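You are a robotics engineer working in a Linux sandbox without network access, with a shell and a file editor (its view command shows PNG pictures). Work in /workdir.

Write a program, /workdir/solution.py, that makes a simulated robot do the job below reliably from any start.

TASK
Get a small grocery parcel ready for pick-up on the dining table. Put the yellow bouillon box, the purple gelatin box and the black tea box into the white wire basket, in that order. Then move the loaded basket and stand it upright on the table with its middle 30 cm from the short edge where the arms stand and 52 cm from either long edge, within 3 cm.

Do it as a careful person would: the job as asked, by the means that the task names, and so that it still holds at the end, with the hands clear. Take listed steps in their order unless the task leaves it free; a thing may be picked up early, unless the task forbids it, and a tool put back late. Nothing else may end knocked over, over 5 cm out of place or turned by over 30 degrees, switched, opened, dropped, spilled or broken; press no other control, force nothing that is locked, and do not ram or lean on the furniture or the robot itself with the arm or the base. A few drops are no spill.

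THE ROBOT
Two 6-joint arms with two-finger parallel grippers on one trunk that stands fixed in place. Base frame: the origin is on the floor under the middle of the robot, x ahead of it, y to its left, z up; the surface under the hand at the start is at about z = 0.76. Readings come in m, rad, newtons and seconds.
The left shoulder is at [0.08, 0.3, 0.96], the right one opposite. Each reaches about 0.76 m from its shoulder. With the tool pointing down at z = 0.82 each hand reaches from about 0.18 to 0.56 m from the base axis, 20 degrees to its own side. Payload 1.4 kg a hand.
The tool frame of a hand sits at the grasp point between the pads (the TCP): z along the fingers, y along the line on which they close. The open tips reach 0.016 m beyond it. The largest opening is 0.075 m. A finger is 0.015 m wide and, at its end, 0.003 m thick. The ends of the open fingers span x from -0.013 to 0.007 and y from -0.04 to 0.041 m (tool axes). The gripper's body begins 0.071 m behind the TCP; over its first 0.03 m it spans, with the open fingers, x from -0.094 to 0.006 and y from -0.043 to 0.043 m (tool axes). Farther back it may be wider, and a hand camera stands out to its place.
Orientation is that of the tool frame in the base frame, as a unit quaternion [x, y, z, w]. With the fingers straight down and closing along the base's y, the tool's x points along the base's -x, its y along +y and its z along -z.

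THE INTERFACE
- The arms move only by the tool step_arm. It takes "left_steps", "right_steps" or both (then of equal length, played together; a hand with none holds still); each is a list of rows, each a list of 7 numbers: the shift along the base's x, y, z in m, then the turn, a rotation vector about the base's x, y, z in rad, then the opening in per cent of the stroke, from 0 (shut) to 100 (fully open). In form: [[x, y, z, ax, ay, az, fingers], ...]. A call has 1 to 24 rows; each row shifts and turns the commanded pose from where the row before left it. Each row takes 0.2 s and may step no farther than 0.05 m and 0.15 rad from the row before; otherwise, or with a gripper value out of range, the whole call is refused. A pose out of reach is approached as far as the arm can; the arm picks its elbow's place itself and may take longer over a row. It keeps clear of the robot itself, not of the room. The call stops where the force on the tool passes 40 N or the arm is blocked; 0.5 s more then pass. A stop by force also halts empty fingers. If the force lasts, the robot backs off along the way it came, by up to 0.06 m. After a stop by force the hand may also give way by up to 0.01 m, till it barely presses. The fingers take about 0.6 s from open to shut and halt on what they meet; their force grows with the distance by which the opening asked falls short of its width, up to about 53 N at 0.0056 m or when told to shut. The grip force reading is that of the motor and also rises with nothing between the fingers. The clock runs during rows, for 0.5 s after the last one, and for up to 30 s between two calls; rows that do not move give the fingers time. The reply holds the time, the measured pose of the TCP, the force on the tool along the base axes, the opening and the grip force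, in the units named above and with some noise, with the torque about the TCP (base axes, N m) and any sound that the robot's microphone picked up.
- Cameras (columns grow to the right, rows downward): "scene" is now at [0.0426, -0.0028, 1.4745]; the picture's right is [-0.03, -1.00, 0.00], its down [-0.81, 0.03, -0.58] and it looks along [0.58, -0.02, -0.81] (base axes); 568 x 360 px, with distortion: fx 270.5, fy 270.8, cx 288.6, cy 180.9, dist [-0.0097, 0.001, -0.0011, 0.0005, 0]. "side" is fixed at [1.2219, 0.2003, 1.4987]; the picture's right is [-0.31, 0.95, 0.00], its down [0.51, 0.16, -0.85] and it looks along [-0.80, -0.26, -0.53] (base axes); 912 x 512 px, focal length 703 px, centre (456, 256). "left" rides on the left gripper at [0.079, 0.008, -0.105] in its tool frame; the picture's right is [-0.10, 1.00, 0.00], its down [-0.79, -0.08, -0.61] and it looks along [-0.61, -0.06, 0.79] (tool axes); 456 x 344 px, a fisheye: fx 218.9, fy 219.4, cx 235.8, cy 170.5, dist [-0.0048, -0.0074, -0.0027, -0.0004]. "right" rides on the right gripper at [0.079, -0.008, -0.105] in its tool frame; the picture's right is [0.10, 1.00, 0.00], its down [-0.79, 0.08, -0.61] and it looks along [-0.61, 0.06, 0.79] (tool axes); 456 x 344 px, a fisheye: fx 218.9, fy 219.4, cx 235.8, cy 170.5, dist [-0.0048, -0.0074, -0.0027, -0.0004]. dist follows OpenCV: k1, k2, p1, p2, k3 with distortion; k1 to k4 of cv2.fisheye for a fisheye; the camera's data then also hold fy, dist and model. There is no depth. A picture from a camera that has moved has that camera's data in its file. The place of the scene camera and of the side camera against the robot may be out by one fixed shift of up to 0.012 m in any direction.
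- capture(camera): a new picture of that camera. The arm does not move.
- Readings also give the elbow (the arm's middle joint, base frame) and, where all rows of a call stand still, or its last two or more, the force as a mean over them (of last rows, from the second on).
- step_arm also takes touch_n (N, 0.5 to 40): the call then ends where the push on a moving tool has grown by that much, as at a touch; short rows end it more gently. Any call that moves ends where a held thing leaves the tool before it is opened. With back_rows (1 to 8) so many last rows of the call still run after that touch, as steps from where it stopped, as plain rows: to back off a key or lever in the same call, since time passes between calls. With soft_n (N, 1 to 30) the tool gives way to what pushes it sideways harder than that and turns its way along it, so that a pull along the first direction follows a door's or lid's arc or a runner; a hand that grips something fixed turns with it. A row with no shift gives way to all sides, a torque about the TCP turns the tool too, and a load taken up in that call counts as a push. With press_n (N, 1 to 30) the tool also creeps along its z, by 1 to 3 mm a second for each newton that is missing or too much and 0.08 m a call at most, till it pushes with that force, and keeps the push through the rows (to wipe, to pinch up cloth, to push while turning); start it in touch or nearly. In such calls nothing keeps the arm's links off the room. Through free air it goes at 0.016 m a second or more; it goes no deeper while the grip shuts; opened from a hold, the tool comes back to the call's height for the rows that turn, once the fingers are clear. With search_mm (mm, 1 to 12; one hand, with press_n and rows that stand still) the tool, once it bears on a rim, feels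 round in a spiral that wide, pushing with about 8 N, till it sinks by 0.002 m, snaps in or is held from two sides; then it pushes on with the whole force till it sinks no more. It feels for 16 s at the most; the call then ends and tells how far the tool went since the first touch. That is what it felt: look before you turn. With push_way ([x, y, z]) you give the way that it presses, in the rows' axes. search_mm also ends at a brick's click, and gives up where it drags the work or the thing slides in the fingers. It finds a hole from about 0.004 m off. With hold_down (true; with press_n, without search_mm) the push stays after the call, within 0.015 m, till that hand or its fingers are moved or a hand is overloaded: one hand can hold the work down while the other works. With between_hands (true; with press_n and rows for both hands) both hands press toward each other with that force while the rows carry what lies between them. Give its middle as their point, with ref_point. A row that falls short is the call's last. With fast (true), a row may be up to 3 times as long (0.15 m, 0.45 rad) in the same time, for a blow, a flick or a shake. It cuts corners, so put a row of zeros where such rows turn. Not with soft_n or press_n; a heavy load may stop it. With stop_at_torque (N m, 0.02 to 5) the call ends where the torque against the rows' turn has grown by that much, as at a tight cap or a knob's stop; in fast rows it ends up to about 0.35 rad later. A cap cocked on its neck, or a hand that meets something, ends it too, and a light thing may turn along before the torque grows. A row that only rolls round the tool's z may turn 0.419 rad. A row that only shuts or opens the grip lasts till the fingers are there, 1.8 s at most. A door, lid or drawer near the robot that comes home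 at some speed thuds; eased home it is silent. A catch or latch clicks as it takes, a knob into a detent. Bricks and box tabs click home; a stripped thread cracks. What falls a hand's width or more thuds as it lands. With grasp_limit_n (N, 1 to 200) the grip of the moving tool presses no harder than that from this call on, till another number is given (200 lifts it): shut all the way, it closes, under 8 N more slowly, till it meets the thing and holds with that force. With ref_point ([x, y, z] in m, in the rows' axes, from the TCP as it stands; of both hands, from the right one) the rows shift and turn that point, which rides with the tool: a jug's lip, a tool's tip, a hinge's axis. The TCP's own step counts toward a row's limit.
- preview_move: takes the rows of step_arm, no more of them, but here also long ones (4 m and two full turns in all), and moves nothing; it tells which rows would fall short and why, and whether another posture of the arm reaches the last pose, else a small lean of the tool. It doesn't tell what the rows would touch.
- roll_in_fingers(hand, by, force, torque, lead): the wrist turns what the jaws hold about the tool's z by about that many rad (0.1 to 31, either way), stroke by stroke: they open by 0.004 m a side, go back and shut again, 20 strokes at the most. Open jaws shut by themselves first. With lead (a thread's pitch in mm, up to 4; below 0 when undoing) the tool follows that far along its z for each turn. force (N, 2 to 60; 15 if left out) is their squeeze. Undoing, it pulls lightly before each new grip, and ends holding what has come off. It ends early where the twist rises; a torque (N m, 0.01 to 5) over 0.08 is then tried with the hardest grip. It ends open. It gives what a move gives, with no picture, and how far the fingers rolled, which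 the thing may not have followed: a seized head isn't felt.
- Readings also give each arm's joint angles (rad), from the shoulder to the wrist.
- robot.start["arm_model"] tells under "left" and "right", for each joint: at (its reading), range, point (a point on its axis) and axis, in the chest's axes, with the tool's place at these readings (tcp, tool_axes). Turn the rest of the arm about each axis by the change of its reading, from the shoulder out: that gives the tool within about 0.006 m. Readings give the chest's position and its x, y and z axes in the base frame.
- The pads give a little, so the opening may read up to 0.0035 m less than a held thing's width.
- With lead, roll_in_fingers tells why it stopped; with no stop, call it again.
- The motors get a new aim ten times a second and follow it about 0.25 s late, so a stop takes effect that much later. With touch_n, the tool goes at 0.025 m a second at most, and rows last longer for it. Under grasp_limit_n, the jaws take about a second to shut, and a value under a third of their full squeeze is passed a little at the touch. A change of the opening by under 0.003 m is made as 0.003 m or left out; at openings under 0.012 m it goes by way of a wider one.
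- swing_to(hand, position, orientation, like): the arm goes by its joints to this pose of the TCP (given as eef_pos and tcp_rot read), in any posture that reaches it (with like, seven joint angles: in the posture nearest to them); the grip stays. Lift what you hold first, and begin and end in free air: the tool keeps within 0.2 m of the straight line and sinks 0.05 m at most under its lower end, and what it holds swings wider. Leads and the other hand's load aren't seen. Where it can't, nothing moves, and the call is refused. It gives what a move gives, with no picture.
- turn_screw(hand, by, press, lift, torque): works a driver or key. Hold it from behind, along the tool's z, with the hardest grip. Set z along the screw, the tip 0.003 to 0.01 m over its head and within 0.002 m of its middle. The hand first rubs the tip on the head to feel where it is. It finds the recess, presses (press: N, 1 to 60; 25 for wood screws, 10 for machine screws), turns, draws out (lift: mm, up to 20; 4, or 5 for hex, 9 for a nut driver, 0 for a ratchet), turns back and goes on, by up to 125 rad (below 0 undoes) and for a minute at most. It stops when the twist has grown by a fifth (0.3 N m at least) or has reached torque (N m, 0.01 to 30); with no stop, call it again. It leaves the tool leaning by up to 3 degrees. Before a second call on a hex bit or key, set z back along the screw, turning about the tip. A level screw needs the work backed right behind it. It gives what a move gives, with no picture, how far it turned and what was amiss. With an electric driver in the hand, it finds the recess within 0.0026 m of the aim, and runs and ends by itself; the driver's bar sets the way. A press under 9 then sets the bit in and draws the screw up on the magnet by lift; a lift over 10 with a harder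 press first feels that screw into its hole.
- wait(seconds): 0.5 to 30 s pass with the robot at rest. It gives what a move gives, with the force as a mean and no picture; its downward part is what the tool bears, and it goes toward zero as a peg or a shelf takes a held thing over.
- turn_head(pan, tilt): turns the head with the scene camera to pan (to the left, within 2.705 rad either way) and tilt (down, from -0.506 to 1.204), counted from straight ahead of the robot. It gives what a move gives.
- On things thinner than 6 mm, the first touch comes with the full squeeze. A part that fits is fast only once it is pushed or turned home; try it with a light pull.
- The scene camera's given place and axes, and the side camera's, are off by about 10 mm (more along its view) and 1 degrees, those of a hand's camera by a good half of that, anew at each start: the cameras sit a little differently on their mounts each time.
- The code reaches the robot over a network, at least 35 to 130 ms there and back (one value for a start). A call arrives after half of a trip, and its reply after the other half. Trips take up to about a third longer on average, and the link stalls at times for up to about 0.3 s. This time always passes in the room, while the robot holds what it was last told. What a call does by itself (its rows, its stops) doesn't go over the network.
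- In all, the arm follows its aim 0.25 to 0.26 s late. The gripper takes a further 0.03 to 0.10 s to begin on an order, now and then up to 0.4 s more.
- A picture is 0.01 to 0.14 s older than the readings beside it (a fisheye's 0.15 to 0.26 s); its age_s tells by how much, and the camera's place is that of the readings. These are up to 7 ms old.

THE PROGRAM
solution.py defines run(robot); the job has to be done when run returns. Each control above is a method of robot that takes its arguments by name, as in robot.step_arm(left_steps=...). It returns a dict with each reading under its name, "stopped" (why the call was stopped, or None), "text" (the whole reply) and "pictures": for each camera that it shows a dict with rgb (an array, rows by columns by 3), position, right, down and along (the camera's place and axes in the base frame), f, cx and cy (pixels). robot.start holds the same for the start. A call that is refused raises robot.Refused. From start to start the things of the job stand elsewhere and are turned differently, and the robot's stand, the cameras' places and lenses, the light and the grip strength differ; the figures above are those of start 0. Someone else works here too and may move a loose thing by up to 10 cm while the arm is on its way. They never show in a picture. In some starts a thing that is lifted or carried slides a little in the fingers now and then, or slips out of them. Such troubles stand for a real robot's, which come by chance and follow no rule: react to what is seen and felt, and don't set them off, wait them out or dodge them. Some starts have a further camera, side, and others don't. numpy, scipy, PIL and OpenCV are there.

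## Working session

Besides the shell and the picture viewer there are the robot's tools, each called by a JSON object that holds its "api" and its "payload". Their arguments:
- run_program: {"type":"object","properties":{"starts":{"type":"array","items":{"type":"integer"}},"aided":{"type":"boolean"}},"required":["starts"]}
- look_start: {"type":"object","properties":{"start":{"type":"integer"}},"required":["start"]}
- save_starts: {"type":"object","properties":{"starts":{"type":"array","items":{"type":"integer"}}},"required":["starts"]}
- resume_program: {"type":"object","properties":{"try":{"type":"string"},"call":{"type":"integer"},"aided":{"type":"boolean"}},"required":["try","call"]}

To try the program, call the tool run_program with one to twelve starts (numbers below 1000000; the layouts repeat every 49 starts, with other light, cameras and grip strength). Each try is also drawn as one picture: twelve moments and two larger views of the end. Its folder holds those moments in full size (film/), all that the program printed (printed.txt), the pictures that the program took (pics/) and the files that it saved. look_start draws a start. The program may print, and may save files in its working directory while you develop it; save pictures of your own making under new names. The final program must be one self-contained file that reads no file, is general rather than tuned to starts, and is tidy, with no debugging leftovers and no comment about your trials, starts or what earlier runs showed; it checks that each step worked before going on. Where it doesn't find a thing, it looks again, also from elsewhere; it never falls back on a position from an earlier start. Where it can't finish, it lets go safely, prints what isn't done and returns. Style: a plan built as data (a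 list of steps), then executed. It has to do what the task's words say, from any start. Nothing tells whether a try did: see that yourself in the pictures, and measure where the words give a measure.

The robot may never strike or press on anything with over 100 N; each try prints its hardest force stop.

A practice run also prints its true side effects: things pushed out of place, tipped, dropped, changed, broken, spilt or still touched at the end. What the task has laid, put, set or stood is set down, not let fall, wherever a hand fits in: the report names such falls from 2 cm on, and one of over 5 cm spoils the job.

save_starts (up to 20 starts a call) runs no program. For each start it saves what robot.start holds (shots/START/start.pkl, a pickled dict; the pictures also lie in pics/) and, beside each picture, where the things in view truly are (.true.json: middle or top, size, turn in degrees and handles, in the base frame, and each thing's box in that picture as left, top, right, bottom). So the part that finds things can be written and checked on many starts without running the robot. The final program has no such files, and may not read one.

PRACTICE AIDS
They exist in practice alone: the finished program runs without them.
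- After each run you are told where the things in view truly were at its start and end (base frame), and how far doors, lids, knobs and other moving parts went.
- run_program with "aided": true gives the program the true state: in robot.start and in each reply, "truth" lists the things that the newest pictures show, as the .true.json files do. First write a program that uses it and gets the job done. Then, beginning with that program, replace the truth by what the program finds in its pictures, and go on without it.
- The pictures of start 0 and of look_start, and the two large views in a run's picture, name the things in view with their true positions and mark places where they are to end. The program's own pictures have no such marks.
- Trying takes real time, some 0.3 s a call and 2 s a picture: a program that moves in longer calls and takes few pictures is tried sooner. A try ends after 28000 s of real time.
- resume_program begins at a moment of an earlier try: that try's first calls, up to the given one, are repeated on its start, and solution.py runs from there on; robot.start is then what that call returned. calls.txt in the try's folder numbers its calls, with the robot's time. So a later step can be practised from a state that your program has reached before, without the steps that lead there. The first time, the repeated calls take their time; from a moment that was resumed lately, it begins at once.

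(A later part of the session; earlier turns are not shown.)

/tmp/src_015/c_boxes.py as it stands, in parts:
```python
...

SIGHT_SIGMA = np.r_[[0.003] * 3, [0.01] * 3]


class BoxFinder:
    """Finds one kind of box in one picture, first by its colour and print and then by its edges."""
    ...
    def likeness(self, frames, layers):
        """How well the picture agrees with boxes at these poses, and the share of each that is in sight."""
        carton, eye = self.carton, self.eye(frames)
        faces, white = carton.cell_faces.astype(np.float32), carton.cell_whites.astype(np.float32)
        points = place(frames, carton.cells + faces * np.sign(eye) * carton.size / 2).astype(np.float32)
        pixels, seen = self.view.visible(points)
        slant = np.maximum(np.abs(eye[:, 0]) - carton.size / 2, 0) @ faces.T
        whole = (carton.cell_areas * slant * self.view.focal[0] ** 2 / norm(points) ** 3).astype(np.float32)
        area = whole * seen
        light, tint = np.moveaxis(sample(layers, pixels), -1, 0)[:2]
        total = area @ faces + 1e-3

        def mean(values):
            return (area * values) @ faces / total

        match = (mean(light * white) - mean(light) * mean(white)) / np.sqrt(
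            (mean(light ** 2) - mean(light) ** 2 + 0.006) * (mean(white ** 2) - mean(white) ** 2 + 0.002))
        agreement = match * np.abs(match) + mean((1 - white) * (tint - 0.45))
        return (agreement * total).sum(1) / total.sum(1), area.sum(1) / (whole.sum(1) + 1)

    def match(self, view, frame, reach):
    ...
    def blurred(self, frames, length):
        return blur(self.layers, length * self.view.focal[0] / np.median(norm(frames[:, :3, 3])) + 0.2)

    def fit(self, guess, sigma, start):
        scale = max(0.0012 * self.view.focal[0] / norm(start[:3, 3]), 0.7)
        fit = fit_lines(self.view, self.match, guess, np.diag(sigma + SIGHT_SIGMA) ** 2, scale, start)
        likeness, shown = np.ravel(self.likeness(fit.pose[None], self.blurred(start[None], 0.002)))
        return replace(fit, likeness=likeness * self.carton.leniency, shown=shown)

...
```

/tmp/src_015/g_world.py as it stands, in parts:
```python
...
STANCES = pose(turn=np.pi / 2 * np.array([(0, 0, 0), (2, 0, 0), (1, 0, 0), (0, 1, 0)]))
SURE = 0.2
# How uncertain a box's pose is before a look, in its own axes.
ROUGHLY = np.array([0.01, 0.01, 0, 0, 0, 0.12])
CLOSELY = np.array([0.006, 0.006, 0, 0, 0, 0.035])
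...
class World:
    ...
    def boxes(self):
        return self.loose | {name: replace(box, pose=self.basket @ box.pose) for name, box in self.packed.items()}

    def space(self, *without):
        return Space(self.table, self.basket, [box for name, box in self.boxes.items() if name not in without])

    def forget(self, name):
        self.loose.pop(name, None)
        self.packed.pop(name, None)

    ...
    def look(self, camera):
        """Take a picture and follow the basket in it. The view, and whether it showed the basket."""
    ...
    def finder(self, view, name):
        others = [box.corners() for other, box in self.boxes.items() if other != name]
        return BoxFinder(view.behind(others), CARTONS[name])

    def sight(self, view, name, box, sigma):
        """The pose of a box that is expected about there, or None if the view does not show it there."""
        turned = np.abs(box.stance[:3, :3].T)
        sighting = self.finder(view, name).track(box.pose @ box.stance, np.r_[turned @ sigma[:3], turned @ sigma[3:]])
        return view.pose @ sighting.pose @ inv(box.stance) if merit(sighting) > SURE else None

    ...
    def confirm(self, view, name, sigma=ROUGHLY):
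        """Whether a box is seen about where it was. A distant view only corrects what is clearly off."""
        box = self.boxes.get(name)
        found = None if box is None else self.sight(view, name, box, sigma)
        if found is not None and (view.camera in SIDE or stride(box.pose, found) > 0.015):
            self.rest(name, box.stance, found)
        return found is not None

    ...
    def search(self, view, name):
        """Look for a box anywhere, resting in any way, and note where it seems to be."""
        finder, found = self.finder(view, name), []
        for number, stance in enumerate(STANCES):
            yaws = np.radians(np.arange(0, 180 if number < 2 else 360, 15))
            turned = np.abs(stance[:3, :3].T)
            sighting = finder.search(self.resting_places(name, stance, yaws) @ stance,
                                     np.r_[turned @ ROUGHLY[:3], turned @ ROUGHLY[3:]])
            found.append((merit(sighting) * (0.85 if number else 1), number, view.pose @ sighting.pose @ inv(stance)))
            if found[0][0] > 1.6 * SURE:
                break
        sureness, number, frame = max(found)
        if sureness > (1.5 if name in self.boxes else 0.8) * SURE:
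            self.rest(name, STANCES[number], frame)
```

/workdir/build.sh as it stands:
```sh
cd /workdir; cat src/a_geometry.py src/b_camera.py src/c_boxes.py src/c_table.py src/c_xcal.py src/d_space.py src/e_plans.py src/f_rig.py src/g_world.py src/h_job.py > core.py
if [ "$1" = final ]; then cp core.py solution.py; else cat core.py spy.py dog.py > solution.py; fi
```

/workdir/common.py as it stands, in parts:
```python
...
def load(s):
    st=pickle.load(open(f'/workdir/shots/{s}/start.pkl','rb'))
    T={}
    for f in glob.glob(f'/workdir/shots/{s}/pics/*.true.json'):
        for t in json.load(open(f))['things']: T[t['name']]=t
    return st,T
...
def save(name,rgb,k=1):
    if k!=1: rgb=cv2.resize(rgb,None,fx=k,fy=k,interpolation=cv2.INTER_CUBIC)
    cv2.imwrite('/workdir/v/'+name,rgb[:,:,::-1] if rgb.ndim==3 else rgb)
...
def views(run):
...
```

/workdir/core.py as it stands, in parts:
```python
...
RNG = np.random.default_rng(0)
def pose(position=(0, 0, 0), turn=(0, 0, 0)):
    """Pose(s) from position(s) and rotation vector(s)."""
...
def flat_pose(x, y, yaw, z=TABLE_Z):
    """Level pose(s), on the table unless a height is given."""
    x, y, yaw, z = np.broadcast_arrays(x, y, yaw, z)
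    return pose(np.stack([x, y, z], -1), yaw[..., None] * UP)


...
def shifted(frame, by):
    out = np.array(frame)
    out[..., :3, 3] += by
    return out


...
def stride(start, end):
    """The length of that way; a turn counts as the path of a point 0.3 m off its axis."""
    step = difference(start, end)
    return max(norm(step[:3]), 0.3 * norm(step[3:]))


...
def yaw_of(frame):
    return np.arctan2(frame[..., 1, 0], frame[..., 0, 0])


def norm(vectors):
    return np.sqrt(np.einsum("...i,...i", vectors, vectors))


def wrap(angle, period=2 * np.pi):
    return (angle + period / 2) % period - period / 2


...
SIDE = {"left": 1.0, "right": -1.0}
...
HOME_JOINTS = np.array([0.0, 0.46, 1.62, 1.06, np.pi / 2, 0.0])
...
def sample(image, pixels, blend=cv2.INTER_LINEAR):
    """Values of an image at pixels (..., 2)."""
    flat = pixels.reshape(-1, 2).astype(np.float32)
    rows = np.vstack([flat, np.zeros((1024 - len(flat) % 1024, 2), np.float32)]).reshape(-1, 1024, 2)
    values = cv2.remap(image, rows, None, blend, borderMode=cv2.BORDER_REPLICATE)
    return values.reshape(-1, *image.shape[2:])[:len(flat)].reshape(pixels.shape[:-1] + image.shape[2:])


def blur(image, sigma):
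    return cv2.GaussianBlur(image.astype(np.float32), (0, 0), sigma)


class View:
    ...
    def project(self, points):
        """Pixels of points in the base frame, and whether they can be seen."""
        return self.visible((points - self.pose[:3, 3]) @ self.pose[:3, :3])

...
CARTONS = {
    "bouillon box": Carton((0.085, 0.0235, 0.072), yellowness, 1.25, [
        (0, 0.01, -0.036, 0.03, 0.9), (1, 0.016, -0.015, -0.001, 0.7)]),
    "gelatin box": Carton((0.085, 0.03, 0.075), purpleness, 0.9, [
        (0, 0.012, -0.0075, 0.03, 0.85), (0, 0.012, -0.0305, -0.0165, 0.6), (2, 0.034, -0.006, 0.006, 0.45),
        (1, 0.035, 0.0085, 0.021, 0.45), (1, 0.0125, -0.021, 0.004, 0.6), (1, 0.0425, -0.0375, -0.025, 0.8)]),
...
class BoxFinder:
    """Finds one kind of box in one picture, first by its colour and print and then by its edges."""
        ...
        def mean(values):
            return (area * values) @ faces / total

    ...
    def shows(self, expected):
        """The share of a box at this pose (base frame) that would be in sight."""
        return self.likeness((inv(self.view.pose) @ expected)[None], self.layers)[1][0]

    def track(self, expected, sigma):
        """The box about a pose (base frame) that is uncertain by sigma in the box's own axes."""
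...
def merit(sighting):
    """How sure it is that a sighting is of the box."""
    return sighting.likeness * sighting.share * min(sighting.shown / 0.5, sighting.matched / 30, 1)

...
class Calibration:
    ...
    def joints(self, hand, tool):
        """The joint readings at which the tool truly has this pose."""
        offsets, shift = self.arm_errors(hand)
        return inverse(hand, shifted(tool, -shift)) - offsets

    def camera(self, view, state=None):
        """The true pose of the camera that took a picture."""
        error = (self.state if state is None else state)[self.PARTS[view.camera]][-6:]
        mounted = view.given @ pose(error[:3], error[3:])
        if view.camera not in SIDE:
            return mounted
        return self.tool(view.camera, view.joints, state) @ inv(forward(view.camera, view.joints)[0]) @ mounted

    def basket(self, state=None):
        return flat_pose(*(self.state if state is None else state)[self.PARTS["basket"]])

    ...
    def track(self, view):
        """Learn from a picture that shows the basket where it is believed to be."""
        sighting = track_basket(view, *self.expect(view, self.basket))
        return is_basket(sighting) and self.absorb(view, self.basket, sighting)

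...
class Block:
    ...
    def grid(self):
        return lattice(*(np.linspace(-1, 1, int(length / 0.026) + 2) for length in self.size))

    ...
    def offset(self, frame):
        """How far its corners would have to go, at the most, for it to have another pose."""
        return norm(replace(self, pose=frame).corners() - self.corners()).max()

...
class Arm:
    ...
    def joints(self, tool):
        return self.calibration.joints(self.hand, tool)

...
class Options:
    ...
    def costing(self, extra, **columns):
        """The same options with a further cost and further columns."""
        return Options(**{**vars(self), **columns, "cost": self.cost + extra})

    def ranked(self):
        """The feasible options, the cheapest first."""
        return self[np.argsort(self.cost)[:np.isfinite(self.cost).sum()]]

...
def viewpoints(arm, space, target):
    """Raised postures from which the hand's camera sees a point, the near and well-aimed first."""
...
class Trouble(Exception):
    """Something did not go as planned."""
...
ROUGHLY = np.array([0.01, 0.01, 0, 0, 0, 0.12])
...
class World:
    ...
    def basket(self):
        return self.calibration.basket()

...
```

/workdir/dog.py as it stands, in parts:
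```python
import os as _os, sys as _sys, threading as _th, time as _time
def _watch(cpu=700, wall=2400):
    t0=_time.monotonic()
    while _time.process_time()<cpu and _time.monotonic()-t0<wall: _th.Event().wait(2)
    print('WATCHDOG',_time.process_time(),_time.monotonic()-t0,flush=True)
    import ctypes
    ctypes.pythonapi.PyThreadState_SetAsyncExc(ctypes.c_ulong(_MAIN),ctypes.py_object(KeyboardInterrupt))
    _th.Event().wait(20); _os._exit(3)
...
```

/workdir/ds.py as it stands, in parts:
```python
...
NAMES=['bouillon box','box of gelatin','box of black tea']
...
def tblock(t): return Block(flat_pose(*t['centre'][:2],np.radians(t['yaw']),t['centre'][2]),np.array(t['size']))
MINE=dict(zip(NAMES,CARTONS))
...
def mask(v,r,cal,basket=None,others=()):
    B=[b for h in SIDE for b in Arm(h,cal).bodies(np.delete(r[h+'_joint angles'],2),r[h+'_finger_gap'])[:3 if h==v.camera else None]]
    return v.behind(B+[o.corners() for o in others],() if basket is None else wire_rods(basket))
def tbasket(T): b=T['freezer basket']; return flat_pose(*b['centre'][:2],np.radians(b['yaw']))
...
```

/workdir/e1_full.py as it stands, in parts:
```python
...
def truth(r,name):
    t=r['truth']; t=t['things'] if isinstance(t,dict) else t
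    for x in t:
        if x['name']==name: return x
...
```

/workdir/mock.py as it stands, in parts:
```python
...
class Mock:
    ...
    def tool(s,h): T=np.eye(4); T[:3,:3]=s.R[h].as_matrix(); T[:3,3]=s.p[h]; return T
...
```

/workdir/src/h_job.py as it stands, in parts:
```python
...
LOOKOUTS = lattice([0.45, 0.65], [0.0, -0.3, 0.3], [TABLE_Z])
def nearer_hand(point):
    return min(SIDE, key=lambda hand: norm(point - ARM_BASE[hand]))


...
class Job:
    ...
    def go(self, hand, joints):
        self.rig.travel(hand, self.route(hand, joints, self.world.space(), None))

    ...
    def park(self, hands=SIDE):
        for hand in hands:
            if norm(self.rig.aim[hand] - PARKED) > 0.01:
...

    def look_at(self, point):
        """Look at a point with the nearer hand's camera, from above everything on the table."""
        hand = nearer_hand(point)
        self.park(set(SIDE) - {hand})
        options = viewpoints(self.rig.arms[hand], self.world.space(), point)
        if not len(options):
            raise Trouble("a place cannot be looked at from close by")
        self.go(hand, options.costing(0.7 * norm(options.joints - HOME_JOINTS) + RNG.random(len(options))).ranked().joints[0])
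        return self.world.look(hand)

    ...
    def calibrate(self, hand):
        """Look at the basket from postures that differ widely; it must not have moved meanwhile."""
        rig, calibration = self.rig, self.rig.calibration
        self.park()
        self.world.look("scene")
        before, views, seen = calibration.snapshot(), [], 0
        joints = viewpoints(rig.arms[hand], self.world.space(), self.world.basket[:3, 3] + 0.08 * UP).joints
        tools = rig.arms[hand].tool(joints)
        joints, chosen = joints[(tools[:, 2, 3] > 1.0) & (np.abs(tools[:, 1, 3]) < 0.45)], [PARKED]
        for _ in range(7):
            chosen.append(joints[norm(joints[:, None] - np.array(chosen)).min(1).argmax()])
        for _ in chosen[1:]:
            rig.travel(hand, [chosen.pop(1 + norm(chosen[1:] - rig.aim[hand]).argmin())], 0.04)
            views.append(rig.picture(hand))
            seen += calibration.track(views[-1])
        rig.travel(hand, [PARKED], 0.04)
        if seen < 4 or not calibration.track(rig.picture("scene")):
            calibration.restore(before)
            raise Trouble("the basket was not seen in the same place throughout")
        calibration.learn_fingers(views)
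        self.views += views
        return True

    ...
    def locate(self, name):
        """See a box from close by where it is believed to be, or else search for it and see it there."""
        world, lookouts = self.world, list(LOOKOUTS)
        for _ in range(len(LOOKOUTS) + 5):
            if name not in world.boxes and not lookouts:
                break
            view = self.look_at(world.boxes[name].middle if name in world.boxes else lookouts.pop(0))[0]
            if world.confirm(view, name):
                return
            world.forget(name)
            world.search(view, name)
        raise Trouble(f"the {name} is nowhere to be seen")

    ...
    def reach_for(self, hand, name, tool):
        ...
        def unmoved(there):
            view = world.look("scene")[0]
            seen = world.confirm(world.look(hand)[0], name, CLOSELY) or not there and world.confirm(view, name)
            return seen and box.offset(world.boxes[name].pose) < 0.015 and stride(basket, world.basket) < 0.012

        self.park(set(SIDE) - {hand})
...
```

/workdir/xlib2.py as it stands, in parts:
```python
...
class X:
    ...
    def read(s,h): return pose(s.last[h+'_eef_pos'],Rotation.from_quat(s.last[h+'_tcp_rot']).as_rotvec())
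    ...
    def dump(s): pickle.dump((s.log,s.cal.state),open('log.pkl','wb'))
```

View /workdir/v/m.png

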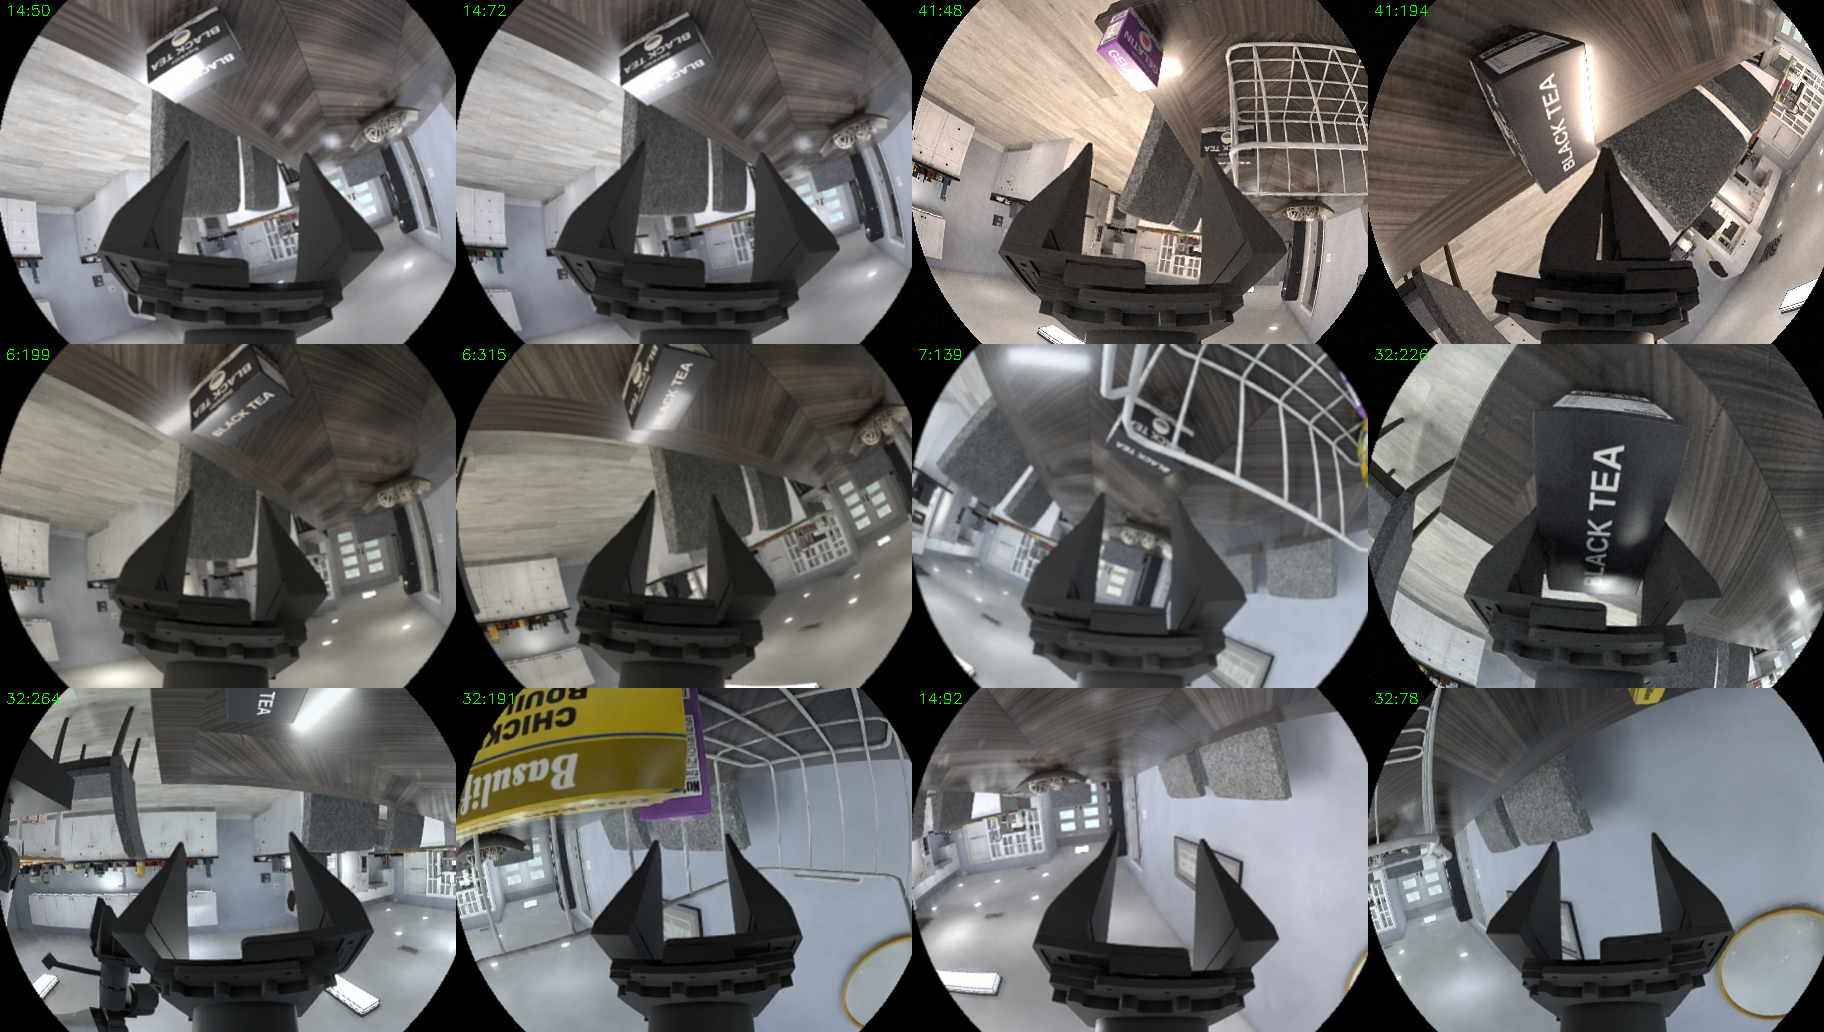

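```bash
cd /workdir && cat > mk_ds.py <<'E'
from ds import *
import sys
rng=np.random.default_rng(1); out=[]
for run in sys.argv[2:]:
    if not os.path.exists(f'runs/{run}/log.pkl'): continue
    c,vs,log=views(run); S=pickle.load(open(f'runs/{run}/states.pkl','rb')) if os.path.exists(f'runs/{run}/states.pkl') else None
    for v in vs:
        if v.camera=='side' or 'freezer basket' not in {**v.truth,**{t['name']:t for t in log[0][2]['truth']}}: continue
        if S and v.i>40: c.state=S[min([j for j in S if j>v.i] or [v.i])]; v.pose=c.camera(v)
        for t in v.truth.values(): out_T=None
        B=c.basket() if S and v.i>40 else tbasket(v.truth) if 'freezer basket' in v.truth else None
        bl={n:tblock(v.truth[n]) for n in NAMES if n in v.truth and v.truth[n]['tilt']<3}
        if any(n in v.truth and v.truth[n]['tilt']>=3 for n in NAMES): continue
        for n,b in bl.items():
            if rng.random()>(.5 if 'tea' in n else .15)*(1 if v.camera in SIDE else .5): continue
            m=mask(v,v.last,c,B,[o for k,o in bl.items() if k!=n])
            f=BoxFinder(m,CARTONS[MINE[n]])
            if f.shows(b.pose)<.5 or (v.camera in SIDE and norm(b.middle-v.pose[:3,3])>.45): continue
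            a=rng.uniform(0,6.3); far=shifted(b.pose,rng.uniform(.06,.1)*np.array([np.cos(a),np.sin(a),0]))
            m.rgb=m.rgb.astype(np.uint8); m.gray=m.gray.astype(np.float16); m.depth=m.depth.astype(np.float16); m.last=None
            out.append((run,v.i,MINE[n],m,b.pose,far))
    print(run,len(out),flush=True)
pickle.dump(out,open(sys.argv[1],'wb'))
E
python3 mk_ds.py /tmp/ds1.pkl $(ls runs | grep -E "^(015|010)") | tail -1; ls -la /tmp/ds1.pkl
```

```text
015_start8 374
-rw-r--r-- 1 agent agent 460674045 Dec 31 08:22 /tmp/ds1.pkl
```

```bash
cd /workdir && cat > ev1.py <<'E'
from ds import *
import sys,time
from multiprocessing import Pool
D=pickle.load(open('/tmp/ds1.pkl','rb'))
def one(k):
    run,i,n,v,T,far=D[k]; v=copy.copy(v); v.rgb=v.rgb.astype(np.float32); v.depth=v.depth.astype(np.float32); v.gray=v.rgb.mean(2)
    f=BoxFinder(v,CARTONS[n]); r=[]
    for e in (T@flat_pose(.003,-.002,.02,0),far):
        s=f.track(e,ROUGHLY); G=v.pose@s.pose; r+=[merit(s),s.likeness,s.share,norm((G-T)[:3,3]),np.degrees(abs(wrap(yaw_of(G)-yaw_of(T),np.pi)))]
    return r
if __name__=='__main__':
    K=[k for k in range(len(D)) if len(sys.argv)<2 or sys.argv[1] in D[k][2]]
    R=np.array(Pool(2).map(one,K))
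    for n in CARTONS:
        for cam in (1,0):
            m=np.array([D[k][2]==n and (D[k][3].camera=='scene')==cam for k in K])
            if not m.any(): continue
            neg=R[m&(R[:,8]>.025),5]
            print(n[:3],'scene' if cam else 'hand ',m.sum(),'pos',np.percentile(R[m,0],[0,2,5,10,50]).round(2),'neg',np.percentile(neg,[50,90,98,100]).round(2),'err',np.percentile(1000*R[m,3],[50,90,100]).round(1),np.percentile(R[m,4],[50,90,100]).round(1))
    for j in np.argsort(R[:,0])[:14]: print(K[j],D[K[j]][:3],D[K[j]][3].camera,R[j,:5].round(3))
E
time python3 ev1.py
```

```text
bou scene 24 pos [0.24 0.24 0.25 0.26 0.36] neg [0.03 0.09 0.16 0.18] err [3.2 4.5 5.8] [0.9 2.1 3.1]
bou hand  38 pos [0.12 0.16 0.2  0.26 0.42] neg [0.01 0.2  0.7  0.74] err [ 3.9  5.9 27.1] [0.6 2.3 5.4]
gel scene 27 pos [0.31 0.31 0.32 0.32 0.37] neg [-0.02  0.02  0.03  0.03] err [2.3 4.1 5. ] [1.2 3.3 5.6]
gel hand  35 pos [0.12 0.12 0.18 0.25 0.48] neg [0.02 0.05 0.16 0.21] err [ 3.6  9.1 12.9] [0.5 0.9 1.3]
tea scene 97 pos [0.06 0.08 0.19 0.23 0.38] neg [0.05 0.13 0.2  0.28] err [ 2.2  6.2 11. ] [0.4 1.8 4.9]
tea hand  153 pos [0.12 0.14 0.2  0.26 0.44] neg [0.03 0.14 0.31 0.39] err [ 4.6  8.1 22.6] [ 0.5  1.5 19.4]
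247 ('015_start3', 23, 'tea box') scene [0.064 0.129 0.5   0.004 0.319]
246 ('015_start3', 4, 'tea box') scene [0.068 0.132 0.514 0.004 0.32 ]
260 ('015_start3', 137, 'tea box') scene [0.083 0.157 0.529 0.003 0.303]
360 ('015_start8', 116, 'tea box') left [ 0.12   0.328  0.366  0.007 10.381]
371 ('015_start8', 200, 'bouillon box') right [0.12  0.275 0.437 0.002 2.733]
319 ('015_start7', 152, 'gelatin box') left [0.123 0.234 0.523 0.013 0.088]
291 ('015_start32', 226, 'tea box') right [0.124 0.209 0.595 0.006 0.004]
318 ('015_start7', 142, 'gelatin box') left [0.125 0.268 0.467 0.004 0.099]
292 ('015_start32', 228, 'tea box') right [0.139 0.249 0.557 0.004 0.154]
22 ('010_start1', 101, 'tea box') right [0.143 0.323 0.441 0.005 0.339]
33 ('010_start13', 105, 'tea box') right [0.153 0.223 0.689 0.002 0.199]
284 ('015_start32', 157, 'tea box') right [0.154 0.251 0.612 0.003 0.124]
208 ('015_start11', 65, 'tea box') scene [0.169 0.901 0.256 0.002 3.289]
124 ('010_start6', 112, 'tea box') scene [0.173 0.568 0.304 0.008 0.031]
real	1m0.641s
user	1m52.138s
sys	0m5.963s
```

```bash
cd /workdir && cat > ev2.py <<'E'
from ds import *
import sys
D=pickle.load(open('/tmp/ds1.pkl','rb')); ims=[]
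for k in map(int,sys.argv[1:]):
    run,i,n,v,T,far=D[k]; v=copy.copy(v); v.rgb=v.rgb.astype(np.float32); v.depth=v.depth.astype(np.float32); v.gray=v.rgb.mean(2)
    f=BoxFinder(v,CARTONS[n]); s=f.track(T,ROUGHLY); G=v.pose@s.pose
    px=v.project(T[None,:3,3])[0][0]; R=int(.085*v.focal[0]/norm(s.pose[:3,3]))
    def crop(im):
        M=np.array([[150/R,0,150-px[0]*150/R],[0,150/R,150-px[1]*150/R]]); return cv2.warpAffine(im,M,(300,300),flags=cv2.INTER_CUBIC)
    im=crop(v.rgb.astype(np.uint8)); cv2.putText(im,f'{k} {merit(s):.2f} l{s.likeness:.2f}',(5,15),0,.5,(0,255,0),1)
    ims+=[im,crop(np.dstack([255*f.layers[...,1]]*3).astype(np.uint8))]
save('m.png',grid(ims,6))
E
python3 ev2.py 247 360 371 319 291 318 22 33 284 208 124 292
```

```text
(no output)
```

View /workdir/v/m.png

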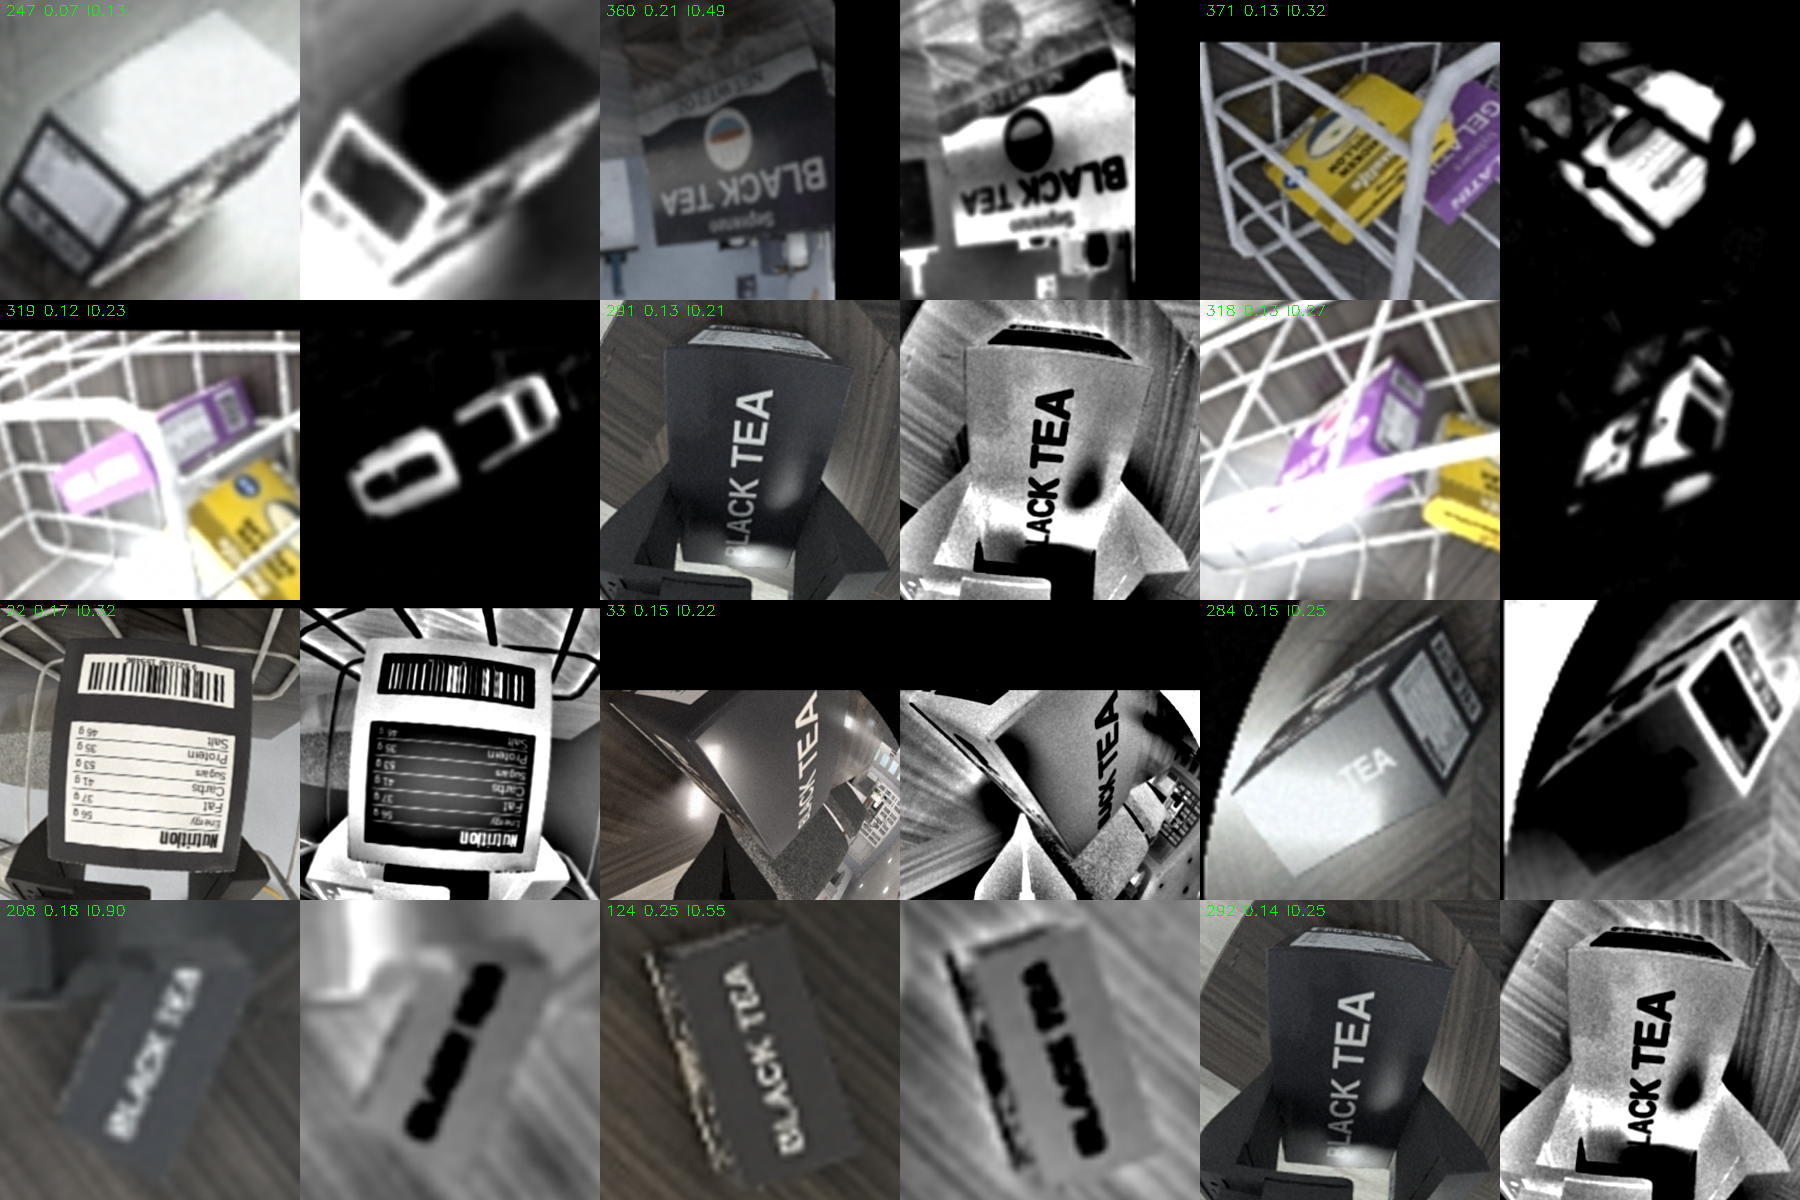

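```bash
cd /workdir && python3 - <<'E'
p='src/c_boxes.py'; s=open(p).read()
s=s.replace("""        light, tint = np.moveaxis(sample(layers, pixels), -1, 0)[:2]
""","""        light, tint, sheen = np.moveaxis(sample(layers, pixels), -1, 0)
        light = light - sheen * faces[:, 2]
""")
s=s.replace("""        return (agreement * total).sum(1) / total.sum(1), area.sum(1) / (whole.sum(1) + 1)
""","""        likeness = [(agreement * total) @ weights / (total @ weights) for weights in FACE_WEIGHTS]
        return np.maximum(*likeness), area.sum(1) / (whole.sum(1) + 1)
""")
s=s.replace("""        return blur(self.layers, length * self.view.focal[0] / np.median(norm(frames[:, :3, 3])) + 0.2)
""","""        \"\"\"Light and tint, blurred over a length at the distance of these poses, and the sheen on the light.\"\"\"
        scale = self.view.focal[0] / np.median(norm(frames[:, :3, 3]))
        return np.dstack([blur(self.layers[..., :2], length * scale + 0.2), blur(self.layers[..., 0], 0.009 * scale)])
""")
s=s.replace("""SIGHT_SIGMA = np.r_[[0.003] * 3, [0.01] * 3]
""","""SIGHT_SIGMA = np.r_[[0.003] * 3, [0.01] * 3]
# The faces count alike, unless the top fits worse than the sides: it may be mirroring a lamp.
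FACE_WEIGHTS = np.array([(1, 1, 1), (1, 1, 0.25)])
""")
open(p,'w').write(s)
E
sh build.sh; time python3 ev1.py
```

```text
bou scene 24 pos [0.24 0.24 0.25 0.26 0.36] neg [0.06 0.12 0.16 0.18] err [3.2 4.5 5.8] [0.9 2.1 3.1]
bou hand  38 pos [0.12 0.18 0.25 0.27 0.44] neg [0.01 0.21 0.71 0.75] err [ 3.8  5.6 27.1] [0.6 2.3 5.4]
gel scene 27 pos [0.19 0.2  0.21 0.24 0.29] neg [0.03 0.05 0.07 0.08] err [2.3 4.1 5. ] [1.2 3.3 5.6]
gel hand  35 pos [0.07 0.13 0.21 0.25 0.42] neg [0.02 0.1  0.12 0.13] err [ 3.6  9.1 12.9] [0.5 0.9 1.3]
tea scene 97 pos [0.07 0.08 0.12 0.15 0.26] neg [0.05 0.13 0.22 0.33] err [ 2.2  6.2 17.7] [0.4 2.  4.9]
tea hand  153 pos [0.12 0.18 0.27 0.3  0.44] neg [0.03 0.13 0.29 0.43] err [ 4.6  8.1 22.6] [ 0.5  1.5 19.4]
319 ('015_start7', 152, 'gelatin box') left [0.071 0.135 0.523 0.013 0.088]
124 ('010_start6', 112, 'tea box') scene [0.074 0.206 0.358 0.018 2.094]
132 ('010_start6', 183, 'tea box') scene [0.081 0.193 0.419 0.011 0.434]
208 ('015_start11', 65, 'tea box') scene [0.084 0.45  0.256 0.002 3.289]
133 ('010_start6', 192, 'tea box') scene [0.098 0.226 0.432 0.011 0.552]
294 ('015_start32', 254, 'tea box') scene [0.114 0.216 0.527 0.01  0.462]
360 ('015_start8', 116, 'tea box') left [ 0.12   0.328  0.366  0.007 10.381]
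51 ('010_start29', 140, 'tea box') scene [0.122 0.401 0.305 0.008 1.293]
371 ('015_start8', 200, 'bouillon box') right [0.123 0.283 0.437 0.002 2.733]
105 ('010_start48', 96, 'tea box') scene [0.13  0.31  0.417 0.002 0.167]
232 ('015_start12', 130, 'tea box') scene [0.133 0.322 0.412 0.006 1.086]
109 ('010_start48', 149, 'tea box') scene [0.135 0.328 0.41  0.002 0.21 ]
22 ('010_start1', 101, 'tea box') right [0.143 0.323 0.441 0.005 0.339]
32 ('010_start13', 92, 'tea box') scene [0.144 0.506 0.284 0.004 0.257]
real	1m10.439s
user	2m11.144s
sys	0m6.535s
```

```bash
cd /workdir && sed -i 's/blur(self.layers\[..., 0\], 0.009 \* scale)/blur(self.layers[..., 0], 0.006 * scale + 8)/' src/c_boxes.py && sh build.sh && python3 ev1.py | head -12; sed -i 's/light = light - sheen \* faces/light = light - 0 * sheen * faces/' core.py && python3 ev1.py | head -12
```

```text
bou scene 24 pos [0.24 0.24 0.25 0.26 0.36] neg [0.06 0.12 0.16 0.18] err [3.2 4.5 5.8] [0.9 2.1 3.1]
bou hand  38 pos [0.12 0.18 0.25 0.27 0.44] neg [0.01 0.21 0.71 0.75] err [ 3.8  5.6 27.1] [0.6 2.3 5.4]
gel scene 27 pos [0.27 0.28 0.29 0.31 0.37] neg [-0.    0.04  0.04  0.04] err [2.3 4.1 5. ] [1.2 3.3 5.6]
gel hand  35 pos [0.11 0.15 0.22 0.27 0.45] neg [0.03 0.1  0.15 0.17] err [ 3.6  9.1 12.9] [0.5 0.9 1.3]
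tea scene 97 pos [0.14 0.18 0.2  0.24 0.39] neg [0.05 0.15 0.2  0.31] err [ 2.2  6.2 17.7] [0.4 2.  4.9]
tea hand  153 pos [0.12 0.18 0.3  0.34 0.46] neg [0.03 0.13 0.3  0.43] err [ 4.6  8.1 22.6] [ 0.5  1.5 19.4]
319 ('015_start7', 152, 'gelatin box') left [0.11  0.21  0.523 0.013 0.088]
360 ('015_start8', 116, 'tea box') left [ 0.12   0.328  0.366  0.007 10.381]
371 ('015_start8', 200, 'bouillon box') right [0.123 0.283 0.437 0.002 2.733]
22 ('010_start1', 101, 'tea box') right [0.143 0.323 0.441 0.005 0.339]
124 ('010_start6', 112, 'tea box') scene [0.145 0.404 0.358 0.018 2.094]
291 ('015_start32', 226, 'tea box') right [0.149 0.247 0.603 0.006 0.006]
bou scene 24 pos [0.24 0.24 0.25 0.26 0.36] neg [0.06 0.12 0.16 0.18] err [3.2 4.5 5.8] [0.9 2.1 3.1]
bou hand  38 pos [0.12 0.18 0.25 0.27 0.44] neg [0.01 0.21 0.71 0.75] err [ 3.8  5.6 27.1] [0.6 2.3 5.4]
gel scene 27 pos [0.31 0.31 0.32 0.32 0.37] neg [-0.01  0.04  0.05  0.05] err [2.3 4.1 5. ] [1.2 3.3 5.6]
gel hand  35 pos [0.12 0.15 0.21 0.28 0.48] neg [0.02 0.09 0.16 0.21] err [ 3.6  9.1 12.9] [0.5 0.9 1.3]
tea scene 97 pos [0.17 0.19 0.22 0.24 0.41] neg [0.05 0.13 0.2  0.28] err [ 2.2  6.2 11. ] [0.4 1.8 4.9]
tea hand  153 pos [0.12 0.17 0.29 0.34 0.48] neg [0.04 0.13 0.3  0.43] err [ 4.6  8.1 22.6] [ 0.5  1.5 19.4]
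360 ('015_start8', 116, 'tea box') left [ 0.12   0.328  0.366  0.007 10.381]
319 ('015_start7', 152, 'gelatin box') left [0.123 0.234 0.523 0.013 0.088]
371 ('015_start8', 200, 'bouillon box') right [0.123 0.283 0.437 0.002 2.733]
291 ('015_start32', 226, 'tea box') right [0.124 0.209 0.595 0.006 0.004]
22 ('010_start1', 101, 'tea box') right [0.143 0.323 0.441 0.005 0.339]
292 ('015_start32', 228, 'tea box') right [0.164 0.294 0.557 0.004 0.154]
```

```bash
cd /workdir && python3 - <<'E'
p='src/c_boxes.py'; s=open(p).read()
s=s.replace("""        light, tint, sheen = np.moveaxis(sample(layers, pixels), -1, 0)
        light = light - sheen * faces[:, 2]
""","""        light, tint = np.moveaxis(sample(layers, pixels), -1, 0)[:2]
""")
a=s.index('        """Light and tint, blurred'); b=s.index("    def fit(self")
s=s[:a]+"        return blur(self.layers, length * self.view.focal[0] / np.median(norm(frames[:, :3, 3])) + 0.2)\n\n"+s[b:]
open(p,'w').write(s)
s=open('ev1.py').read()
s+="""    for j in np.argsort(-R[:,5]*(R[:,8]>.025))[:22]: print('N',K[j],D[K[j]][:3],D[K[j]][3].camera,R[j,5:].round(3),R[j,0].round(2))
"""
open('ev1.py','w').write(s)
E
sh build.sh; python3 ev1.py | grep ^N
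```

```text
N 56 ('010_start32', 62, 'bouillon box') right [0.746 1.038 0.719 0.025 3.366] 0.68
N 275 ('015_start32', 64, 'bouillon box') right [0.656 0.97  0.676 0.027 0.23 ] 0.69
N 4 ('010_start0', 68, 'tea box') right [ 0.429  0.985  0.435  0.033 27.931] 0.63
N 23 ('010_start1', 105, 'tea box') right [ 0.373  0.694  0.538  0.043 16.247] 0.86
N 169 ('010_start9', 167, 'tea box') left [0.304 0.525 0.578 0.043 5.315] 0.93
N 191 ('015_start0', 173, 'tea box') scene [0.281 0.587 0.479 0.093 0.786] 0.53
N 185 ('015_start0', 113, 'tea box') right [0.277 0.755 0.367 0.034 0.964] 0.45
N 58 ('010_start32', 122, 'bouillon box') left [ 0.243  0.39   0.623  0.097 28.627] 0.37
N 241 ('015_start12', 171, 'tea box') right [ 0.222  0.876  0.253  0.03  29.733] 0.81
N 118 ('010_start6', 78, 'tea box') right [0.212 0.884 0.315 0.067 2.309] 0.43
N 65 ('010_start32', 204, 'tea box') scene [ 0.209  0.588  0.355  0.11  22.381] 0.45
N 46 ('010_start29', 99, 'gelatin box') right [0.206 0.434 0.474 0.026 0.462] 0.59
N 242 ('015_start12', 198, 'tea box') scene [0.195 0.521 0.375 0.048 9.934] 0.48
N 224 ('015_start11', 246, 'tea box') scene [ 0.192  0.554  0.347  0.081 21.356] 0.44
N 50 ('010_start29', 132, 'tea box') right [ 0.185  0.692  0.267  0.029 28.276] 0.55
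N 305 ('015_start5', 24, 'bouillon box') scene [0.176 0.372 0.568 0.047 2.872] 0.32
N 193 ('015_start0', 197, 'tea box') right [ 0.175  0.721  0.243  0.041 27.99 ] 0.73
N 182 ('015_start0', 103, 'tea box') scene [0.174 0.519 0.335 0.093 0.592] 0.52
N 173 ('015_start0', 4, 'tea box') scene [0.172 0.52  0.331 0.093 0.577] 0.51
N 67 ('010_start4', 4, 'tea box') scene [0.17  0.536 0.318 0.029 0.267] 0.27
N 220 ('015_start11', 209, 'tea box') scene [0.164 0.383 0.43  0.043 2.79 ] 0.43
N 332 ('015_start7', 244, 'tea box') right [ 0.164  0.382  0.43   0.064 27.537] 0.42
```

```bash
cd /workdir && python3 - <<'E'
p='src/g_world.py'; s=open(p).read()
s=s.replace("SURE = 0.2\n","SEEN, CLEARLY_SEEN = 0.17, 0.3\n")
s=s.replace("merit(sighting) > SURE","merit(sighting) > SEEN")
s=s.replace("if found[0][0] > 1.6 * SURE:","if found[0][0] > CLEARLY_SEEN:")
s=s.replace("if sureness > (1.5 if name in self.boxes else 0.8) * SURE:","if sureness > (CLEARLY_SEEN if name in self.boxes else SEEN):")
s=s.replace('''    def sight(self, view''','''    def in_sight(self, view, name):
        """Whether a view should show a box, if it is where it is believed to be."""
        box = self.boxes[name]
        return self.finder(view, name).shows(box.pose @ box.stance) > 0.6

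    def sight(self, view''')
open(p,'w').write(s)
p='src/h_job.py'; s=open(p).read()
s=s.replace('''        """Look at a point with the nearer hand's camera, from above everything on the table."""
        hand = nearer_hand(point)
        self.park(set(SIDE) - {hand})
        options = viewpoints(self.rig.arms[hand], self.world.space(), point)
        if not len(options):
            raise Trouble("a place cannot be looked at from close by")
        self.go(hand, options.costing(0.7 * norm(options.joints - HOME_JOINTS) + RNG.random(len(options))).ranked().joints[0])
''','''        """Look at a point with the nearer hand's camera, from a new place above everything on the table."""
        hand = nearer_hand(point)
        arm = self.rig.arms[hand]
        self.park(set(SIDE) - {hand})
        options = viewpoints(arm, self.world.space(), point)
        if not len(options):
            raise Trouble("a place cannot be looked at from close by")
        stale = norm((arm.tool(options.joints) - self.rig.tool(hand))[:, :3, 3]) < 0.12
        options = options.costing(0.7 * norm(options.joints - HOME_JOINTS) + 3 * stale + RNG.random(len(options)))
        self.go(hand, options.ranked().joints[0])
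''')
s=s.replace('''        for _ in range(len(LOOKOUTS) + 5):
            if name not in world.boxes and not lookouts:
                break
            view = self.look_at(world.boxes[name].middle if name in world.boxes else lookouts.pop(0))[0]
            if world.confirm(view, name):
                return
            world.forget(name)
            world.search(view, name)
''','''        for look in range(len(LOOKOUTS) + 6):
            if name not in world.boxes and not lookouts:
                break
            view = self.look_at(world.boxes[name].middle if name in world.boxes else lookouts.pop(0))[0]
            if world.confirm(view, name):
                return
            if look % 2:
                world.forget(name)
            world.search(view, name)
''')
s=s.replace('''            view = world.look("scene")[0]
            seen = world.confirm(world.look(hand)[0], name, CLOSELY) or not there and world.confirm(view, name)
            return seen and box.offset(world.boxes[name].pose) < 0.015 and stride(basket, world.basket) < 0.012
''','''            world.look("scene")
            view = world.look(hand)[0]
            if (there or world.in_sight(view, name)) and not world.confirm(view, name, CLOSELY):
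                return False
            return box.offset(world.boxes[name].pose) < 0.015 and stride(basket, world.basket) < 0.012
''')
open(p,'w').write(s)
s=open('dog.py').read().replace("cpu=700, wall=2400","cpu=900, wall=3000"); open('dog.py','w').write(s)
E
sh build.sh; timeout 500 python3 mock.py 0 2>&1 | tail -12
```

```text
318 TROUBLE there is no free way for the left arm
321 TROUBLE the way is out of reach
the loaded basket at the pick-up place: there is no free way for the left arm
the loaded basket at the pick-up place: there is no free way for the left arm
the loaded basket at the pick-up place: there is no free way for the left arm
the loaded basket at the pick-up place: there is no free way for the left arm
the loaded basket at the pick-up place: there is no free way for the left arm
the loaded basket at the pick-up place: there is no free way for the left arm
nothing held: the way is out of reach
Not done: the loaded basket at the pick-up place
323 table (0.620,-0.020,0.760,0) basket (0.437,-0.116,0.760,0) packed ['gel', 'bou'] cpu 12
MOCK OK 0 calls 208 pics 115
```

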